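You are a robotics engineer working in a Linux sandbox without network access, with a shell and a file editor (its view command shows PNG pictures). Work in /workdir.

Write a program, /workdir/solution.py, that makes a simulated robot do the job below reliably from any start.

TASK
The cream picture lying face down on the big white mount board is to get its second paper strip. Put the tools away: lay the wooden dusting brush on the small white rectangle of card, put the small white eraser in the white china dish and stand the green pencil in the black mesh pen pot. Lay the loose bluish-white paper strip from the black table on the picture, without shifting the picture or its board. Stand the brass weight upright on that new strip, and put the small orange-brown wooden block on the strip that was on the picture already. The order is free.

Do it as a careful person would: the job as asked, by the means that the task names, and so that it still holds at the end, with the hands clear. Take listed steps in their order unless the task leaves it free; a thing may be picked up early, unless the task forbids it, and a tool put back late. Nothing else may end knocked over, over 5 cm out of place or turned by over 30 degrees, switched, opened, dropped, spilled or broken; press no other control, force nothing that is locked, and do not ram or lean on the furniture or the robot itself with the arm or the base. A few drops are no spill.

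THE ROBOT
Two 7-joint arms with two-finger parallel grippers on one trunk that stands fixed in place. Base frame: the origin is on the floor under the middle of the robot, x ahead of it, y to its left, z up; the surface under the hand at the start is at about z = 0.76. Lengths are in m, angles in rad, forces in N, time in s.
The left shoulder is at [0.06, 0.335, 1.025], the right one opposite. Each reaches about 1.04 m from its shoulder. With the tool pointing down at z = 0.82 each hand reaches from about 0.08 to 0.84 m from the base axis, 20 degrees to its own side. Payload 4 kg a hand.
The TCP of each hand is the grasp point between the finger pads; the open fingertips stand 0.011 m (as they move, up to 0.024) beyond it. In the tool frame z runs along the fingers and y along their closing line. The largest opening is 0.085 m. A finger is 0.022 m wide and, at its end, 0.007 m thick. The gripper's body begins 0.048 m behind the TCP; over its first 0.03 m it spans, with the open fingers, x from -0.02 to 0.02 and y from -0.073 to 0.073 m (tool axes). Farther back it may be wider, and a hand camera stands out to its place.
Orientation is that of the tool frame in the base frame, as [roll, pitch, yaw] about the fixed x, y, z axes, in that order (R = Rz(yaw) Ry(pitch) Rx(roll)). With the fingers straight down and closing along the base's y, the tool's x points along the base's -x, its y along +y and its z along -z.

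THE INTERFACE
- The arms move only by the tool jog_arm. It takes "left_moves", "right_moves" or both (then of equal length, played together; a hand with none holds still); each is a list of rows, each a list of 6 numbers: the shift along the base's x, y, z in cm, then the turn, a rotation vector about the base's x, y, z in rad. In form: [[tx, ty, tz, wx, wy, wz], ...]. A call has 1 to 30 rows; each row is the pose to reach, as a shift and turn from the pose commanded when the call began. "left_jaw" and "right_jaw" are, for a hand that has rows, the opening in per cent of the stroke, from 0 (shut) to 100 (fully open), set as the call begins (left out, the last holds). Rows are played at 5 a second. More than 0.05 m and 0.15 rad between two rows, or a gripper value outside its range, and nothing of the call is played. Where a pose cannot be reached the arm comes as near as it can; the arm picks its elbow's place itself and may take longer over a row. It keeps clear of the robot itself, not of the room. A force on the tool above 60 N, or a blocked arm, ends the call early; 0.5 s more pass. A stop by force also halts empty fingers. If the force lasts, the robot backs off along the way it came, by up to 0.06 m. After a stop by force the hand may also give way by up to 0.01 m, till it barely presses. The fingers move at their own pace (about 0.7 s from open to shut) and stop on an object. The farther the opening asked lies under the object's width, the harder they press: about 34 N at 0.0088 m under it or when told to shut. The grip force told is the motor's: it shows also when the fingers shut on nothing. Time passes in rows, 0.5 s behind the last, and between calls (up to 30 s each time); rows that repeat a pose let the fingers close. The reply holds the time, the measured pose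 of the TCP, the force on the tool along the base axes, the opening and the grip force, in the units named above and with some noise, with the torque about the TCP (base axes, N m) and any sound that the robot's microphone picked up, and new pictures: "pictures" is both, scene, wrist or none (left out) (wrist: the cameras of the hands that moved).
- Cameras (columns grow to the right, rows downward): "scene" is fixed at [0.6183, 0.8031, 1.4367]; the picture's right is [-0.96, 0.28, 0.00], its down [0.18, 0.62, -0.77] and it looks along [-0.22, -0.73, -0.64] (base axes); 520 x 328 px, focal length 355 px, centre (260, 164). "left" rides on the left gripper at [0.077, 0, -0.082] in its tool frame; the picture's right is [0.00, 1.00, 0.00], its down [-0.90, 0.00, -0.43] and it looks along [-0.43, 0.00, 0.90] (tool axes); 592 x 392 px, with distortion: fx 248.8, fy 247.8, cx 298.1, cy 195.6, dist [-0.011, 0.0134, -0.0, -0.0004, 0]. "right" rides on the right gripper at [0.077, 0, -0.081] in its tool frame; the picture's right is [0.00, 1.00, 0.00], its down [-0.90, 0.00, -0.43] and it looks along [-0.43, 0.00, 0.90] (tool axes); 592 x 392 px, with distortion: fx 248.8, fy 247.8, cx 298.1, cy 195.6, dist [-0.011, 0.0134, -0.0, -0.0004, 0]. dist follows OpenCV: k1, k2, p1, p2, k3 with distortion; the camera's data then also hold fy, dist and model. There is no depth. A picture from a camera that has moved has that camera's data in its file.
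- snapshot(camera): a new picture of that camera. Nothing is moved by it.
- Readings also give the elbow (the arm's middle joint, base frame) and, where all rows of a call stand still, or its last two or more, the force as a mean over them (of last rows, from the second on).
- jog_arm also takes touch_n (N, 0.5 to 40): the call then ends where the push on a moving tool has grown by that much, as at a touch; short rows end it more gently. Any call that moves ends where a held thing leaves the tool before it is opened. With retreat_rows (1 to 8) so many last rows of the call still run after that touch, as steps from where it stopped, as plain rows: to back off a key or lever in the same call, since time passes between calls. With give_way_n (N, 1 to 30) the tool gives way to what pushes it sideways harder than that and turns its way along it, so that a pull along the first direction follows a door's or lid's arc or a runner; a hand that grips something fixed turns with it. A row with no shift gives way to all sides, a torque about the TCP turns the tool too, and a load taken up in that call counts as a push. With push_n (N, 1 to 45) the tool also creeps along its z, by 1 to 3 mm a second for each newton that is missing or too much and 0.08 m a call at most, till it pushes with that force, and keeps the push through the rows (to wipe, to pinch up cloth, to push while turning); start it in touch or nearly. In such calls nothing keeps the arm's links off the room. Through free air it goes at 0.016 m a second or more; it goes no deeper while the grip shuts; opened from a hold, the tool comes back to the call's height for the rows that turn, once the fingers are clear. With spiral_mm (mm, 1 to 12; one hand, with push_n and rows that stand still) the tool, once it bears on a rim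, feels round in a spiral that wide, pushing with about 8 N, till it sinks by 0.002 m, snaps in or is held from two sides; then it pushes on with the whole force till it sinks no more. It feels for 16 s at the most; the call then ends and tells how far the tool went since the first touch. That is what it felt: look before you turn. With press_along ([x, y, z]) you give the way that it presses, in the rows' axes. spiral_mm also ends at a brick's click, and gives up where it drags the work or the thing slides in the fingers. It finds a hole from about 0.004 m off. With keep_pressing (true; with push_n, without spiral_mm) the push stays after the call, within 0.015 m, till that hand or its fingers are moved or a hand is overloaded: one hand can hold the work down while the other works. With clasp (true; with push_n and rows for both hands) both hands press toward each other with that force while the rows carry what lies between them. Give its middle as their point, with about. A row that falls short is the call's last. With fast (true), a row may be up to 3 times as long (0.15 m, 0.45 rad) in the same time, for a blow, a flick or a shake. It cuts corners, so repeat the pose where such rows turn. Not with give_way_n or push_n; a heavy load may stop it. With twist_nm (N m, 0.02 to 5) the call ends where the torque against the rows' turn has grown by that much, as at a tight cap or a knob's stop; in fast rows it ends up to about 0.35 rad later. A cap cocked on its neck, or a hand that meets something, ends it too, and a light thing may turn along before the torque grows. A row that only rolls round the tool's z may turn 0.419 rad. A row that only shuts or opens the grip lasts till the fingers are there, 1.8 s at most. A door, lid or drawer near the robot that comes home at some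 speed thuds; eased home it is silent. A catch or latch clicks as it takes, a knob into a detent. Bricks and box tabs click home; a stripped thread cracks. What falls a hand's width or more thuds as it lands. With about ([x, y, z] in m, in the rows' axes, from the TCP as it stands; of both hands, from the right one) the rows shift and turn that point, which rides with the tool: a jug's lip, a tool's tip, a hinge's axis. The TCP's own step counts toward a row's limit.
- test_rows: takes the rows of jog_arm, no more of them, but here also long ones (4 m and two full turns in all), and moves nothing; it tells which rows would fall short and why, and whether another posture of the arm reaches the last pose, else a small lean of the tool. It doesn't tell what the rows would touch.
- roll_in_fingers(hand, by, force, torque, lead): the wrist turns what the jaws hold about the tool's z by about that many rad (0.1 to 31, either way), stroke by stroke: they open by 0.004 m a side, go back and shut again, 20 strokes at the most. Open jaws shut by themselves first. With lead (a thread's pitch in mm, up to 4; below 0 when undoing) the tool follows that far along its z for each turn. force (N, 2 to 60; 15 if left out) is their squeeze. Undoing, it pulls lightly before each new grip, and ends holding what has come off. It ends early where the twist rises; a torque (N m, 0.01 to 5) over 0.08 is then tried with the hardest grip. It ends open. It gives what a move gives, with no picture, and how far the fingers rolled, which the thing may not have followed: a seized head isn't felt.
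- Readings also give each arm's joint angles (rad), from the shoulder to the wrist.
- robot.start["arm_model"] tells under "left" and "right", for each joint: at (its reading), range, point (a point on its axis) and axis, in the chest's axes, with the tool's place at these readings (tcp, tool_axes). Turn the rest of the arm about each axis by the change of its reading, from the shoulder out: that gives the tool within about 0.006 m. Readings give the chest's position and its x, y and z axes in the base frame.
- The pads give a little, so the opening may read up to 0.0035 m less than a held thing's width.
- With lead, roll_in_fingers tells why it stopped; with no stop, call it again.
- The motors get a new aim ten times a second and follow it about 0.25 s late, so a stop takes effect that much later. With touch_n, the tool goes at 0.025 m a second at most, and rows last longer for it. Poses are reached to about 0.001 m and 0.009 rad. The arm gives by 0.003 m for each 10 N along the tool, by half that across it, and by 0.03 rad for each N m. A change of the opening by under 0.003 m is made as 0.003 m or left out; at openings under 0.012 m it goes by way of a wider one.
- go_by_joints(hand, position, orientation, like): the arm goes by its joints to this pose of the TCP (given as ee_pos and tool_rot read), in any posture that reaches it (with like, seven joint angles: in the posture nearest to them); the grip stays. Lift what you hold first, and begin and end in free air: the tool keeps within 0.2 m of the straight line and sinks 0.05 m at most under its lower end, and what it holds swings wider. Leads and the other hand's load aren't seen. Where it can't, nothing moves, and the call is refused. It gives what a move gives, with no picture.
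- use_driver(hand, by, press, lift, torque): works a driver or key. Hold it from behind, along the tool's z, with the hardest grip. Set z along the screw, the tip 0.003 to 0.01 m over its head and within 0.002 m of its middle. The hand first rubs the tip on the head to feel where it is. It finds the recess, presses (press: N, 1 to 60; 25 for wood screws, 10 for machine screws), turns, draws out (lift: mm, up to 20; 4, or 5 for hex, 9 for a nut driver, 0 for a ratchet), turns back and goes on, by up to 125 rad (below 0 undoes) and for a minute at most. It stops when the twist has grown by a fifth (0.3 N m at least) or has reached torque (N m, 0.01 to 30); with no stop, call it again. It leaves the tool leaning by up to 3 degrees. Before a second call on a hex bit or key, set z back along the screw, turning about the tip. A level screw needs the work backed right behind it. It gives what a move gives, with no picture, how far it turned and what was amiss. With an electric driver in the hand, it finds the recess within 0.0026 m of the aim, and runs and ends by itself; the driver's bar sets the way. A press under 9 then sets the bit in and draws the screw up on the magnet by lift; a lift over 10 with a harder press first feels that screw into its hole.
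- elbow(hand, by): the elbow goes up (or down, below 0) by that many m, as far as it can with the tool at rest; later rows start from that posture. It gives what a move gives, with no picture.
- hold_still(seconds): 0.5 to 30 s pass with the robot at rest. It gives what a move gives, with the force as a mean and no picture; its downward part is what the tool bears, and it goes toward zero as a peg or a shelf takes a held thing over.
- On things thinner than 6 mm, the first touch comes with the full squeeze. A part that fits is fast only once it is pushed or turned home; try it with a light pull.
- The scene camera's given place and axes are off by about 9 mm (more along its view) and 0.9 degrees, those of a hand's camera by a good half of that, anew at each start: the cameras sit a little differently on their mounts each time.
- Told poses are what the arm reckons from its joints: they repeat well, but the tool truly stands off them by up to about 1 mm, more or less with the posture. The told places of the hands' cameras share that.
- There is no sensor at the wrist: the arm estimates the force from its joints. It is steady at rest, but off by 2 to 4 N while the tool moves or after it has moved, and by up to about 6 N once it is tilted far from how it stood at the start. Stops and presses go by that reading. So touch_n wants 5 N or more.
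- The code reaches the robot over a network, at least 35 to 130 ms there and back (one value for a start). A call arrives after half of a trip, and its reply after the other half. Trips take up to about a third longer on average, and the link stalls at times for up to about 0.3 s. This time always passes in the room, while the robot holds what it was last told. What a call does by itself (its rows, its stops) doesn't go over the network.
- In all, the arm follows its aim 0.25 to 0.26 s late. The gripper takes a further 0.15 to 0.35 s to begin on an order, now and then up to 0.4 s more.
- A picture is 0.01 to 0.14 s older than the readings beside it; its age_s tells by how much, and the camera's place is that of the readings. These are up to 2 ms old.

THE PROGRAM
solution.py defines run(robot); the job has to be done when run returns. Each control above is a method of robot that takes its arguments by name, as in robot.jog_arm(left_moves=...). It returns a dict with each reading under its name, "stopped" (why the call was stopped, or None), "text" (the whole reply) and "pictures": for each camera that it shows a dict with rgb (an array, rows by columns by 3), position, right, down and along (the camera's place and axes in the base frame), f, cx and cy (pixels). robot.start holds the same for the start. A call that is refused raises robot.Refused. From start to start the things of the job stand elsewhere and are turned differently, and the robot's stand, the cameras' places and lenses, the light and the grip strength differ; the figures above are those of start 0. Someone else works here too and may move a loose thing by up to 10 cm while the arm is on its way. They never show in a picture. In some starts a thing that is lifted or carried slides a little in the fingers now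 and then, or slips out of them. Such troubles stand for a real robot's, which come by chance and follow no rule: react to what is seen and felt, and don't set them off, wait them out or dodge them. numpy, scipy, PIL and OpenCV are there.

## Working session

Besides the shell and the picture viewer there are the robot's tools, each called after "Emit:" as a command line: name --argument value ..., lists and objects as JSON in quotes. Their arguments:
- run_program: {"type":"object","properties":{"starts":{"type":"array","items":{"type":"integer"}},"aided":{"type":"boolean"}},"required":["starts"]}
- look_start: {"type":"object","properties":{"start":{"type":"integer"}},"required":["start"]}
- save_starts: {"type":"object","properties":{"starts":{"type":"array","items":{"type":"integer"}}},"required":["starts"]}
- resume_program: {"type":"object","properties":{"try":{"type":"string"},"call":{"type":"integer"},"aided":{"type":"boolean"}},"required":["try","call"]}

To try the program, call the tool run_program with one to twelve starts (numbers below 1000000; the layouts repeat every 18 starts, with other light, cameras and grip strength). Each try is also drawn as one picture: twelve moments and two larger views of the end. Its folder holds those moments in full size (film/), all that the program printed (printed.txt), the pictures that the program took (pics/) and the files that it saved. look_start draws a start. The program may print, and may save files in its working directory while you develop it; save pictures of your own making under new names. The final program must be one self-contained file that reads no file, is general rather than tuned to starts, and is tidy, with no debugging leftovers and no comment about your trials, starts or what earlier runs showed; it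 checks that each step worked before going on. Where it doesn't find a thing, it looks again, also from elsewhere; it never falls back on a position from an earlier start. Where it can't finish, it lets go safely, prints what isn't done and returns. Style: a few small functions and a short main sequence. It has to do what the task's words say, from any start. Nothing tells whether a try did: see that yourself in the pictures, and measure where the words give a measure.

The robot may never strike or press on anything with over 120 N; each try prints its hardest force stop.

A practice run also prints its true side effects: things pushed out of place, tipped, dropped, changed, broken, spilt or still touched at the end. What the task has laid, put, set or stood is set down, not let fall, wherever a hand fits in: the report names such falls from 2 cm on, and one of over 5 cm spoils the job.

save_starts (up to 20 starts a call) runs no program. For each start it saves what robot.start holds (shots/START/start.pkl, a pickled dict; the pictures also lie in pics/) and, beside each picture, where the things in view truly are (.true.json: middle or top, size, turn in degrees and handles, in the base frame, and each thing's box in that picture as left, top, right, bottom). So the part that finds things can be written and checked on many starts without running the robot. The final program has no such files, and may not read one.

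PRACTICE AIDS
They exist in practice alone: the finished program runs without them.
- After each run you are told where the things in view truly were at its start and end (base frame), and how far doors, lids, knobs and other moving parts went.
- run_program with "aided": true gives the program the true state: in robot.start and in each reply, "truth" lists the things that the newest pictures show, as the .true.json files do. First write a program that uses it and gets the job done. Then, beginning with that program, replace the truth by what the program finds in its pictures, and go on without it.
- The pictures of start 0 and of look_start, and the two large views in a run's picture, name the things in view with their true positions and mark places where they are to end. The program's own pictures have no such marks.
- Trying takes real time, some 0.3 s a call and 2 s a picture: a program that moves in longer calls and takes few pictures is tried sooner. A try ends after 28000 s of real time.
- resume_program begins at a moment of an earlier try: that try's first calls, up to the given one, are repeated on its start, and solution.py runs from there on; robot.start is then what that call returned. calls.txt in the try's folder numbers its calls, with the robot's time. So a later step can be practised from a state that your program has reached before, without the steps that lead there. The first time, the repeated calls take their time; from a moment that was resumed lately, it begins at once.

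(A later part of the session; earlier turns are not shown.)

Emit:
run_program --starts '[85,86]' --aided true

```text
start 85: the program ran to its end; ended at 156 s after 84 calls; force stops 0; side effects: none; picture: runs/045_start85/film.png
truly, at the start (base frame, m): flat dusting brush middle [0.308, 0.32, 0.765], turned 0.0 degrees; mount board offcut middle [0.642, 0.267, 0.761], turned 100.0 degrees; eraser middle [0.37, 0.195, 0.767], turned 98.0 degrees; white china dish middle [0.278, -0.365, 0.781], turned 5.0 degrees; green pencil middle [0.768, 0.415, 0.764], turned -147.0 degrees; pen pot middle [0.768, 0.121, 0.809], turned -60.0 degrees; paper strip middle [0.33, -0.13, 0.76], its own corners [[0.302, 0.018, 0.76], [0.312, -0.279, 0.76], [0.358, -0.278, 0.761], [0.348, 0.019, 0.761]], 100% lying open; watercolour picture middle [0.375, 0.27, 0.761], its own corners [[0.287, 0.409, 0.762], [0.298, 0.126, 0.762], [0.462, 0.132, 0.762], [0.451, 0.415, 0.762]], 100% lying open; brass paper weight middle [0.476, -0.042, 0.782], turned 104.0 degrees; pine offcut middle [0.501, 0.028, 0.767], turned 1.0 degrees; picture's paper strip middle [0.432, 0.28, 0.762], its own corners [[0.403, 0.428, 0.763], [0.415, 0.131, 0.763], [0.462, 0.133, 0.762], [0.449, 0.43, 0.762]], 100% lying open; near turn button middle [0.541, -0.233, 0.792], turned to 0.0 degrees (shut 0.0, open 90.0); left turn button middle [0.653, -0.031, 0.792], turned to 0.0 degrees (shut 0.0, open 90.0); white mount board middle [0.376, 0.268, 0.761], turned -88.0 degrees; filler sheet middle [0.665, -0.221, 0.785], its own corners [[0.57, -0.066, 0.785], [0.57, -0.376, 0.785], [0.76, -0.376, 0.785], [0.76, -0.066, 0.785]], 100% lying open; white window mat middle [0.665, -0.221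, 0.784], turned -90.0 degrees
truly, at the end (base frame, m): flat dusting brush middle [0.641, 0.268, 0.766], turned 12.0 degrees; mount board offcut middle [0.642, 0.267, 0.761], turned 100.0 degrees; eraser middle [0.37, 0.195, 0.767], turned 98.0 degrees; white china dish middle [0.278, -0.365, 0.781], turned 5.0 degrees; green pencil middle [0.768, 0.415, 0.764], turned -147.0 degrees; pen pot middle [0.768, 0.121, 0.809], turned -60.0 degrees; paper strip middle [0.33, -0.13, 0.76], its own corners [[0.302, 0.018, 0.76], [0.312, -0.279, 0.76], [0.358, -0.278, 0.761], [0.348, 0.019, 0.761]], 100% lying open; watercolour picture middle [0.375, 0.27, 0.761], its own corners [[0.287, 0.409, 0.762], [0.298, 0.126, 0.762], [0.462, 0.132, 0.762], [0.451, 0.415, 0.762]], 100% lying open; brass paper weight middle [0.476, -0.042, 0.782], turned 104.0 degrees; pine offcut middle [0.501, 0.028, 0.767], turned 1.0 degrees; picture's paper strip middle [0.432, 0.28, 0.762], its own corners [[0.403, 0.428, 0.763], [0.415, 0.131, 0.763], [0.462, 0.133, 0.762], [0.449, 0.43, 0.762]], 100% lying open; opened tape roll middle [0.421, 0.614, 0.775], turned -90.0 degrees; second length of tape middle [0.442, 0.604, 0.775], its own corners [[0.431, 0.59, 0.761], [0.445, 0.623, 0.761], [0.446, 0.619, 0.79], [0.432, 0.591, 0.79]], 19% lying open; bone folder middle [0.325, -0.65, 0.763], turned 78.0 degrees; aluminium ruler middle [0.572, 0.533, 0.764], turned -88.0 degrees; brown backing board middle [0.6, -0.655, 0.761], turned 1.0 degrees
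truly, parts that move: near turn button turns from 0 (shut) to 90 (open) degrees: 0 at the start, 0 to 0 on the way, 0 at the end; left turn button turns from 0 (shut) to 90 (open) degrees: 0 at the start, 0 to 0 on the way, 0 at the end; right turn button turns from 0 (shut) to 90 (open) degrees: 0 at the start, 0 to 0 on the way, 0 at the end; far turn button turns from 0 (shut) to 90 (open) degrees: 0 at the start, 0 to 0 on the way, 0 at the end
123 Setback: the brush did not get to the card.
129 Still to do: lay the brush on the card.
156 All done.
156 END picture 0 board 0 old 0 strip top 2

start 86: the program ran to its end; ended at 116 s after 52 calls; force stops 0; side effects: none; picture: runs/045_start86/film.png
truly, at the start (base frame, m): flat dusting brush middle [0.358, 0.42, 0.765], turned 0.0 degrees; mount board offcut middle [0.828, 0.417, 0.761], turned -155.0 degrees; eraser middle [0.387, 0.277, 0.767], turned -68.0 degrees; white china dish middle [0.481, -0.173, 0.781], turned -91.0 degrees; green pencil middle [0.598, 0.495, 0.764], turned -112.0 degrees; pen pot middle [0.827, 0.241, 0.809], turned -170.0 degrees; paper strip middle [0.38, -0.03, 0.76], its own corners [[0.352, 0.118, 0.76], [0.362, -0.179, 0.76], [0.408, -0.178, 0.761], [0.398, 0.119, 0.761]], 100% lying open; watercolour picture middle [0.425, 0.37, 0.761], its own corners [[0.337, 0.509, 0.762], [0.348, 0.226, 0.762], [0.512, 0.232, 0.762], [0.501, 0.515, 0.762]], 100% lying open; brass paper weight middle [0.521, 0.111, 0.782], turned 84.0 degrees; pine offcut middle [0.667, 0.333, 0.767], turned 103.0 degrees; picture's paper strip middle [0.482, 0.38, 0.762], its own corners [[0.453, 0.528, 0.763], [0.465, 0.231, 0.763], [0.512, 0.233, 0.762], [0.499, 0.53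, 0.762]], 100% lying open; near turn button middle [0.591, -0.133, 0.792], turned to 0.0 degrees (shut 0.0, open 90.0); white mount board middle [0.426, 0.368, 0.761], turned -88.0 degrees; left turn button middle [0.703, 0.069, 0.792], turned to 0.0 degrees (shut 0.0, open 90.0); third length of tape middle [0.464, 0.692, 0.775], its own corners [[0.45, 0.701, 0.761], [0.481, 0.69, 0.761], [0.481, 0.691, 0.79], [0.45, 0.7, 0.79]], 18% lying open; second length of tape middle [0.492, 0.704, 0.775], its own corners [[0.481, 0.69, 0.761], [0.495, 0.723, 0.761], [0.496, 0.719, 0.79], [0.482, 0.691, 0.79]], 19% lying open
truly, at the end (base frame, m): flat dusting brush middle [0.828, 0.415, 0.766], turned -65.0 degrees; mount board offcut middle [0.828, 0.417, 0.761], turned -155.0 degrees; eraser middle [0.387, 0.277, 0.767], turned -68.0 degrees; white china dish middle [0.481, -0.173, 0.781], turned -91.0 degrees; green pencil middle [0.598, 0.495, 0.764], turned -112.0 degrees; pen pot middle [0.827, 0.241, 0.809], turned -170.0 degrees; paper strip middle [0.38, -0.03, 0.76], its own corners [[0.352, 0.118, 0.76], [0.362, -0.179, 0.76], [0.408, -0.178, 0.761], [0.398, 0.119, 0.761]], 100% lying open; watercolour picture middle [0.425, 0.37, 0.761], its own corners [[0.337, 0.509, 0.762], [0.348, 0.226, 0.762], [0.512, 0.232, 0.762], [0.501, 0.515, 0.762]], 100% lying open; brass paper weight middle [0.521, 0.111, 0.782], turned 84.0 degrees; pine offcut middle [0.667, 0.333, 0.767], turned 103.0 degrees; picture's paper strip middle [0.482, 0.38, 0.762], its own corners [[0.453, 0.528, 0.763], [0.465, 0.231, 0.763], [0.512, 0.233, 0.762], [0.499, 0.53, 0.762]], 100% lying open; bone folder middle [0.375, -0.55, 0.763], turned 78.0 degrees; third length of tape middle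 [0.464, 0.692, 0.775], its own corners [[0.45, 0.701, 0.761], [0.481, 0.69, 0.761], [0.481, 0.691, 0.79], [0.45, 0.7, 0.79]], 18% lying open; opened tape roll middle [0.471, 0.714, 0.775], turned -90.0 degrees; second length of tape middle [0.492, 0.704, 0.775], its own corners [[0.481, 0.69, 0.761], [0.495, 0.723, 0.761], [0.496, 0.719, 0.79], [0.482, 0.691, 0.79]], 19% lying open; white mount board middle [0.426, 0.368, 0.761], turned -88.0 degrees
truly, parts that move: near turn button turns from 0 (shut) to 90 (open) degrees: 0 at the start, 0 to 0 on the way, 0 at the end; left turn button turns from 0 (shut) to 90 (open) degrees: 0 at the start, 0 to 0 on the way, 0 at the end; right turn button turns from 0 (shut) to 90 (open) degrees: 0 at the start, 0 to 0 on the way, 0 at the end
116 All done.
116 END picture 0 board 0 old 0 strip top 2
```

```bash
cd /workdir && for s in 85 86; do grep "spot\|best" runs/045_start$s/log.txt | grep -v "False" | cut -c1-130; done; cp old/solution_v8.py solution.py
```

```text
  27.1 #10   spot board True score 0.87 [0.3752, 0.2741] err -0.8 6.1
  46.0 #16   spot card True score 0.90 [0.6429, 0.2671] err 0.9 0.1
  46.0 #16   spot loose strip True score 0.90 [0.331, -0.1282] err 1.0 1.8
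  46.0 #16   spot first strip True score 0.72 [0.4331, 0.2826] err 1.1 2.6
  46.0 #16     best ['0.29', '0.43', '0.00', '0.23', '0.23', '0.06', '0.22', '0.22']
  56.3 #19     best ['0.12']
  58.5 #21     best ['0.23']
  64.3 #24     best ['0.23']
  66.4 #26     best ['0.08']
  68.8 #28     best ['0.11']
  70.5 #30     best ['0.14']
  73.6 #32     best ['0.16']
  77.2 #34     best ['0.18']
  78.8 #36     best ['0.22']
  82.2 #38     best ['0.11']
  89.4 #41     best ['0.25']
  90.9 #43     best ['0.14']
  94.4 #45     best ['0.07']
  98.9 #47   spot dish True score 0.75 [0.2788, -0.3646] err 0.8 0.4
  98.9 #47   spot pen pot True score 0.46 [0.7687, 0.1208] err 0.7 -0.2
  98.9 #47   spot weight True score 0.76 [0.4766, -0.0392] err 0.6 2.8
  98.9 #47   spot block True score 0.84 [0.501, 0.0283] err -0.0 0.3
  98.9 #47   spot pencil True score 0.59 [0.7689, 0.4151] err 0.9 0.1
  98.9 #47   spot brush True score 0.87 [0.3081, 0.3203] err 0.1 0.3
  98.9 #47   spot eraser True score 0.52 [0.3714, 0.1931] err 1.4 -1.9
  26.5 #10   spot board True score 0.86 [0.4233, 0.3715] err -2.7 3.5
  45.4 #16   spot card True score 0.80 [0.8282, 0.4165] err 0.2 -0.5
  45.4 #16   spot loose strip True score 0.84 [0.3798, -0.0268] err -0.2 3.2
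  45.4 #16   spot first strip True score 0.65 [0.4821, 0.382] err 0.1 2.0
  45.4 #16   spot dish True score 0.78 [0.4813, -0.172] err 0.3 1.0
  45.4 #16     best ['0.06', '0.10', '0.04', '0.11', '0.06', '0.23', '0.12', '0.09']
  56.1 #19     best ['0.05']
  58.2 #21     best ['0.11']
  63.9 #24     best ['0.06']
  66.0 #26     best ['0.22']
  68.6 #28     best ['0.10']
  70.3 #30     best ['0.06']
  73.5 #32   spot pen pot True score 0.39 [0.8237, 0.2404] err -3.3 -0.6
  73.5 #32   spot weight True score 0.68 [0.518, 0.1118] err -3.0 0.8
  73.5 #32   spot block True score 0.80 [0.6672, 0.334] err 0.2 1.0
  73.5 #32   spot pencil True score 0.64 [0.5979, 0.4951] err -0.1 0.1
  73.5 #32   spot brush True score 0.82 [0.3571, 0.4206] err -0.9 0.6
  73.5 #32   spot eraser True score 0.50 [0.3853, 0.2812] err -1.7 4.2
```

```bash
cd /workdir && grep "PLAN brush" -A16 runs/045_start85/log.txt | cut -c1-250 | grep -v "go_by\|locate card"; grep -h "left the tool" runs/0[1-4]*/log.txt | wc -l;  grep -H -A1 "left the tool" runs/0[1-4]*/log.txt | grep -v "^--" | sed 's/q \[[^]]*\]//; s/(left hand).*//; s/(right hand).*//; s/runs.//; s/.log.txt//' | cut -c1-170
```

```text
  98.9 #47 PLAN brush left cost 0.33 Hold(along=-0.035, width=0.02, tips=0.002, cost=0.0) pitch -0.13 tilt 0.00
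 110.6 #50   locate brush moved 0.0001 score 0.83 [0.3081, 0.3203] yaw -0 err 0.1 0.3
 112.6 #51 jog_arm l 6 {'left_jaw': 58.8} [0.2755, 0.3205, 0.8483] w0.0504 F [2, 1, 0] q [0.0, 0.3, -0.0, 2.4, 0.0, 0.6, -0.0] 
 112.6 #52   locate brush moved 0.0004 score 0.74 [0.3078, 0.3206] yaw -0 err -0.2 0.6
 114.0 #53 jog_arm l 1 {'left_jaw': 47.1} [0.2754, 0.3203, 0.8395] w0.0403 F [0, 2, 0] q [0.0, 0.3, -0.0, 2.4, 0.0, 0.6, -0.0] 
 116.8 #54 jog_arm l 11 {'touch_n': 8} [0.2759, 0.3208, 0.7891] w0.0403 F [0, 1, 0] q [0.0, 0.5, 0.0, 2.5, -0.0, 0.4, -0.0] 
 117.9 #55 jog_arm l 1 {'left_jaw': 0.0} [0.2759, 0.3208, 0.7893] w0.0212 F [0, 1, 0] q [0.0, 0.5, 0.0, 2.5, -0.0, 0.4, -0.0] 
 120.3 #56 jog_arm l 20 {} [0.4155, 0.2959, 0.8127] w0.0000 F [1, 1, -3] q [0.1, 0.6, 0.0, 2.0, -0.0, 0.7, -0.1] stopped in row 10 (left hand): the held thing left the tool; the commanded pose is now the
 120.3 #56    truth flat dusting brush [0.308, 0.32, 0.765] -> [0.401, 0.305, 0.766] yaw 0.0 2.0 tilt 1 None
 121.7 #57 jog_arm l 1 {'left_jaw': 40.0} [0.4158, 0.2958, 0.8124] w0.0340 F [1, 2, -2] q [0.1, 0.6, 0.0, 2.0, -0.0, 0.7, -0.1] 
 122.8 #58 jog_arm l 3 {} [0.4153, 0.2959, 0.8429] w0.0340 F [0, 1, -1] q [0.1, 0.5, 0.0, 2.0, -0.0, 0.8, -0.1] 
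 122.8 #58 PRINT Setback: the brush did not get to the card.
 124.1 #59 jog_arm l 3 {} [0.4154, 0.2958, 0.9436] w0.0340 F [0, 0, -2] q [0.1, 0.3, 0.0, 1.8, -0.0, 1.1, -0.1] 
 127.5 #61 jog_arm l 1 {'left_jaw': 100.0} [0.6002, 0.272, 0.9646] w0.0848 F [1, 1, -1] q [0.1, 0.5, -0.0, 1.5, 0.0, 0.9, 0.0] 
--
 129.3 #64 PLAN brush left cost 0.25 Hold(along=-0.035, width=0.02, tips=0.002, cost=0.0) pitch 0.00 tilt 0.00
 131.2 #66   locate brush moved 0.0003 score 0.83 [0.4021, 0.3051] yaw 2 err 1.1 0.1
 132.9 #67 jog_arm l 5 {'left_jaw': 58.8} [0.3681, 0.3041, 0.8476] w0.0500 F [2, 1, 0] q [0.1, 0.3, 0.0, 2.2, -0.0, 0.6, -0.1] 
 132.9 #68   locate brush moved 0.0006 score 0.75 [0.4019, 0.3056] yaw 2 err 0.9 0.6
 134.4 #69 jog_arm l 1 {'left_jaw': 47.1} [0.3665, 0.3041, 0.8382] w0.0399 F [0, 1, 1] q [0.1, 0.4, 0.0, 2.2, 0.0, 0.5, -0.1] 
 137.1 #70 jog_arm l 11 {'touch_n': 8} [0.3665, 0.3038, 0.7875] w0.0399 F [1, 0, 0] q [0.1, 0.5, -0.0, 2.3, -0.0, 0.3, -0.1] 
 138.3 #71 jog_arm l 1 {'left_jaw': 0.0} [0.3665, 0.3038, 0.7877] w0.0212 F [1, 0, 0] q [0.1, 0.5, -0.0, 2.3, -0.0, 0.3, -0.1] 
 142.0 #72 jog_arm l 15 {} [0.6068, 0.2611, 0.8108] w0.0208 F [1, 2, -1] q [0.2, 0.8, 0.1, 1.4, -0.1, 0.9, -0.3] 
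 142.0 #72    truth flat dusting brush [0.401, 0.305, 0.766] -> [0.641, 0.268, 0.787] yaw 2.0 12.0 tilt 1 None
 143.3 #74 jog_arm l 3 {'touch_n': 7} [0.6068, 0.262, 0.7994] w0.0208 F [1, 1, 1] q [0.2, 0.8, 0.1, 1.4, -0.1, 0.9, -0.3] 
 143.3 #74    truth flat dusting brush [0.641, 0.268, 0.787] -> [0.641, 0.269, 0.775] yaw 12.0 12.0 tilt 2 None
 145.8 #75 jog_arm l 10 {'touch_n': 5} [0.6072, 0.2611, 0.791] w0.0208 F [0, 1, 2] q [0.2, 0.8, 0.1, 1.4, -0.1, 0.9, -0.3] 
 145.8 #75    truth flat dusting brush [0.641, 0.269, 0.775] -> [0.641, 0.268, 0.767] yaw 12.0 12.0 tilt 1 None
 146.8 #76 jog_arm l 1 {'left_jaw': 40.0} [0.6072, 0.261, 0.791] w0.0340 F [1, 1, 0] q [0.2, 0.8, 0.1, 1.4, -0.1, 0.9, -0.3] 
 147.9 #77 jog_arm l 3 {} [0.6072, 0.2613, 0.8206] w0.0340 F [2, 1, -2] q [0.2, 0.8, 0.1, 1.4, -0.1, 0.9, -0.3] 
33
010_start6: 115.0 #44 jog_arm l 25 {} [0.7268, 0.3201, 0.817] w0.0000 F [-2, -1, 2]  stopped in row 25 
010_start6- 115.0 #44    truth flat dusting brush [0.308, 0.22, 0.765] -> [0.73, 0.293, 0.766] yaw 0.0 -24.0 tilt 0 None
013_start9: 212.6 #107 jog_arm l 20 {} [0.6418, 0.1458, 0.8153] w0.0207 F [0, 0, 0]  stopped in row 5 
013_start9- 212.6 #107    truth brass paper weight [0.69, 0.131, 0.782] -> [0.692, 0.133, 0.782] yaw 42.0 42.0 tilt 0 None
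013_start9: 235.9 #123 jog_arm l 20 {} [0.5562, 0.1719, 0.8144] w0.0300 F [0, 1, 0]  stopped in row 10 
013_start9- 235.9 #123    truth brass paper weight [0.692, 0.133, 0.782] -> [0.613, 0.156, 0.782] yaw 42.0 31.0 tilt 0 None
015_start14: 104.4 #44 jog_arm l 4 {} [0.3616, 0.4215, 0.8166] w0.0000 F [0, 0, -1]  stopped in row 4 
015_start14- 104.4 #44    truth flat dusting brush [0.358, 0.42, 0.765] -> [0.395, 0.419, 0.765] yaw 0.0 -6.0 tilt 0 None
015_start14: 298.5 #158 jog_arm l 5 {} [0.4167, 0.3709, 0.816] w0.0236 F [0, -1, 2]  stopped in row 5 
015_start14- 298.5 #158    truth paper strip [0.417, 0.372, 0.761] -> [0.415, 0.383, 0.762] yaw None None tilt None 0.766
015_start15: 188.1 #98 jog_arm l 26 {} [0.4136, 0.3196, 0.8154] w0.0000 F [-2, 0, 0]  stopped in row 7 
015_start15- 188.1 #98    truth flat dusting brush [0.358, 0.32, 0.765] -> [0.406, 0.32, 0.765] yaw 0.0 0.0 tilt 0 None
016_start15: 254.6 #135 jog_arm l 7 {} [0.4192, 0.2662, 0.81] w0.0396 F [-1, 1, 0]  stopped in row 7 
016_start15- 254.6 #135    truth brass paper weight [0.478, 0.192, 0.783] -> [0.424, 0.263, 0.783] yaw 132.0 148.0 tilt 0 None
016_start16: 279.3 #143 jog_arm l 5 {} [0.4255, -0.0114, 0.7952] w0.0536 F [0, 0, -1]  stopped in row 5 
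016_start16- 279.3 #143    truth paper strip [0.43, -0.109, 0.765] -> [0.428, -0.107, 0.767] yaw None None tilt None 0.795
017_start16: 112.3 #47 jog_arm r 5 {} [0.428, -0.1862, 0.7977] w0.0549 F [2, 0, -1]  stopped in row 5 
017_start16- 112.3 #47    truth paper strip [0.432, -0.18, 0.764] -> [0.43, -0.18, 0.763] yaw None None tilt None 0.778
017_start16: 150.2 #68 jog_arm r 5 {} [0.4236, -0.1673, 0.7939] w0.0549 F [1, 0, 1]  stopped in row 5 
017_start16- 150.2 #68    truth paper strip [0.431, -0.178, 0.766] -> [0.429, -0.17, 0.763] yaw None None tilt None 0.779
017_start16: 268.5 #127 jog_arm r 5 {} [0.4246, -0.1853, 0.7968] w0.0549 F [2, -1, 0]  stopped in row 5 
017_start16- 268.5 #127    truth paper strip [0.432, -0.195, 0.766] -> [0.429, -0.191, 0.764] yaw None None tilt None 0.78
017_start16: 312.6 #150 jog_arm r 6 {} [0.4239, -0.168, 0.7973] w0.0553 F [2, -1, 0]  stopped in row 6 
017_start16- 312.6 #150    truth paper strip [0.428, -0.184, 0.775] -> [0.429, -0.179, 0.766] yaw None None tilt None 0.78
017_start16: 432.9 #214 jog_arm r 8 {} [0.4258, -0.2538, 0.8006] w0.0553 F [2, 0, 1]  stopped in row 7 
017_start16- 432.9 #214    truth paper strip [0.429, -0.2, 0.774] -> [0.427, -0.25, 0.769] yaw None None tilt None 0.784
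017_start4: 152.8 #64 jog_arm r 5 {} [0.3291, -0.1904, 0.7969] w0.0549 F [-1, 3, 0]  stopped in row 5 
017_start4- 152.8 #64    truth paper strip [0.331, -0.18, 0.764] -> [0.331, -0.184, 0.762] yaw None None tilt None 0.775
017_start4: 239.1 #105 jog_arm r 5 {} [0.3255, -0.1577, 0.7975] w0.0543 F [0, 2, 0]  stopped in row 5 
017_start4- 239.1 #105    truth paper strip [0.333, -0.181, 0.765] -> [0.329, -0.17, 0.762] yaw None None tilt None 0.768
017_start4: 280.5 #126 jog_arm r 5 {} [0.325, -0.1384, 0.7971] w0.0549 F [-1, -1, -3]  stopped in row 5 
017_start4- 280.5 #126    truth paper strip [0.33, -0.164, 0.765] -> [0.329, -0.172, 0.766] yaw None None tilt None 0.788
018_start20: 176.2 #81 jog_arm l 30 {} [0.3773, 0.067, 0.7954] w0.0550 F [0, -2, -2]  stopped in row 3 
018_start20- 176.2 #81    truth paper strip [0.379, -0.065, 0.769] -> [0.379, -0.066, 0.761] yaw None None tilt None 0.764
018_start20: 259.5 #127 jog_arm l 30 {} [0.3783, 0.0867, 0.7955] w0.0550 F [-1, -3, -2]  stopped in row 4 
018_start20- 259.5 #127    truth paper strip [0.377, -0.048, 0.769] -> [0.378, -0.048, 0.761] yaw None None tilt None 0.764
018_start20: 304.1 #151 jog_arm l 30 {} [0.3771, 0.0985, 0.795] w0.0550 F [1, -2, 0]  stopped in row 3 
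018_start20- 304.1 #151    truth paper strip [0.377, -0.033, 0.768] -> [0.377, -0.036, 0.761] yaw None None tilt None 0.764
018_start4:  75.2 #24 jog_arm l 29 {} [0.7261, 0.3205, 0.8121] w0.0000 F [-2, -2, -2]  stopped in row 26 
018_start4-  75.2 #24    truth flat dusting brush [0.308, 0.27, 0.765] -> [0.687, 0.283, 0.765] yaw 0.0 -96.0 tilt 2 None
018_start4: 210.8 #99 jog_arm l 24 {} [0.3288, -0.0386, 0.7947] w0.0552 F [-3, 1, -2]  stopped in row 3 
018_start4- 210.8 #99    truth paper strip [0.329, -0.164, 0.768] -> [0.328, -0.168, 0.762] yaw None None tilt None 0.774
018_start4: 322.3 #160 jog_arm l 6 {} [0.322, -0.0587, 0.7956] w0.0549 F [0, 1, -3]  stopped in row 6 
018_start4- 322.3 #160    truth paper strip [0.328, -0.158, 0.765] -> [0.326, -0.162, 0.762] yaw None None tilt None 0.774
024_start42:  78.8 #26 jog_arm l 3 {'touch_n': 7} [0.7286, 0.3176, 0.8123] w0.0000 F [0, 0, 1]  stopped in row 1 
024_start42-  78.8 #26    truth flat dusting brush [0.756, 0.299, 0.786] -> [0.76, 0.308, 0.766] yaw -35.0 -44.0 tilt 0 None
024_start42: 386.5 #190 jog_arm r 20 {} [0.4127, -0.0663, 0.8098] w0.0272 F [1, -3, 0]  stopped in row 8 
024_start42- 386.5 #190    truth brass paper weight [0.439, -0.179, 0.782] -> [0.408, -0.071, 0.782] yaw 59.0 75.0 tilt 0 None
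024_start44: 212.7 #101 jog_arm l 13 {} [0.5667, 0.1359, 0.81] w0.0392 F [1, -1, 4]  stopped in row 7 
024_start44- 212.7 #101    truth brass paper weight [0.638, 0.085, 0.782] -> [0.617, 0.1, 0.783] yaw 79.0 76.0 tilt 2 None
027_start51: 208.6 #101 jog_arm l 16 {} [0.506, 0.15, 0.8107] w0.0180 F [2, 1, 1]  stopped in row 9 
027_start51- 208.6 #101    truth brass paper weight [0.586, 0.063, 0.782] -> [0.545, 0.11, 0.784] yaw 124.0 135.0 tilt 0 None
027_start54: 171.7 #80 jog_arm l 2 {} [0.3285, -0.0756, 0.7793] w0.0648 F [-2, 0, 3]  stopped in row 2 
027_start54- 171.7 #80    truth paper strip [0.329, -0.175, 0.763] -> [0.33, -0.188, 0.761] yaw None None tilt None 0.764
027_start54: 254.1 #121 jog_arm l 30 {} [0.3285, -0.0752, 0.7993] w0.0440 F [-2, -1, 0]  stopped in row 1 
027_start54- 254.1 #121    truth paper strip [0.329, -0.187, 0.766] -> [0.33, -0.187, 0.761] yaw None None tilt None 0.767
035_start45: 151.0 #68 jog_arm l 4 {} [0.3274, -0.0718, 0.7953] w0.0508 F [0, 1, -1]  stopped in row 4 
035_start45- 151.0 #68    truth paper strip [0.33, -0.176, 0.764] -> [0.33, -0.178, 0.761] yaw None None tilt None 0.768
035_start50: 155.4 #66 jog_arm l 4 {} [0.378, 0.0779, 0.7956] w0.0508 F [1, 0, 0]  stopped in row 4 
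035_start50- 155.4 #66    truth paper strip [0.377, -0.028, 0.764] -> [0.377, -0.039, 0.761] yaw None None tilt None 0.766
039_start70: 178.7 #85 jog_arm l 30 {} [0.4521, 0.2805, 0.8015] w0.0525 F [1, 0, 0]  stopped in row 30 
039_start70- 178.7 #85    truth paper strip [0.43, -0.168, 0.768] -> [0.451, 0.147, 0.762] yaw None None tilt None 0.763
043_start9:  76.8 #27 jog_arm l 10 {'touch_n': 5} [0.734, 0.2421, 0.7943] w0.0000 F [0, 1, 0]  stopped in row 10 
043_start9-  76.8 #27    truth flat dusting brush [0.766, 0.229, 0.776] -> [0.771, 0.24, 0.766] yaw -28.0 -38.0 tilt 0 None
045_start85: 120.3 #56 jog_arm l 20 {} [0.4155, 0.2959, 0.8127] w0.0000 F [1, 1, -3]  stopped in row 10 
045_start85- 120.3 #56    truth flat dusting brush [0.308, 0.32, 0.765] -> [0.401, 0.305, 0.766] yaw 0.0 2.0 tilt 1 None
```

```bash
cd /workdir && md5sum solution.py old/solution_v8.py
```

```text
d3a42d4217376f5f34b96b808ab38268  solution.py
d3a42d4217376f5f34b96b808ab38268  old/solution_v8.py
```

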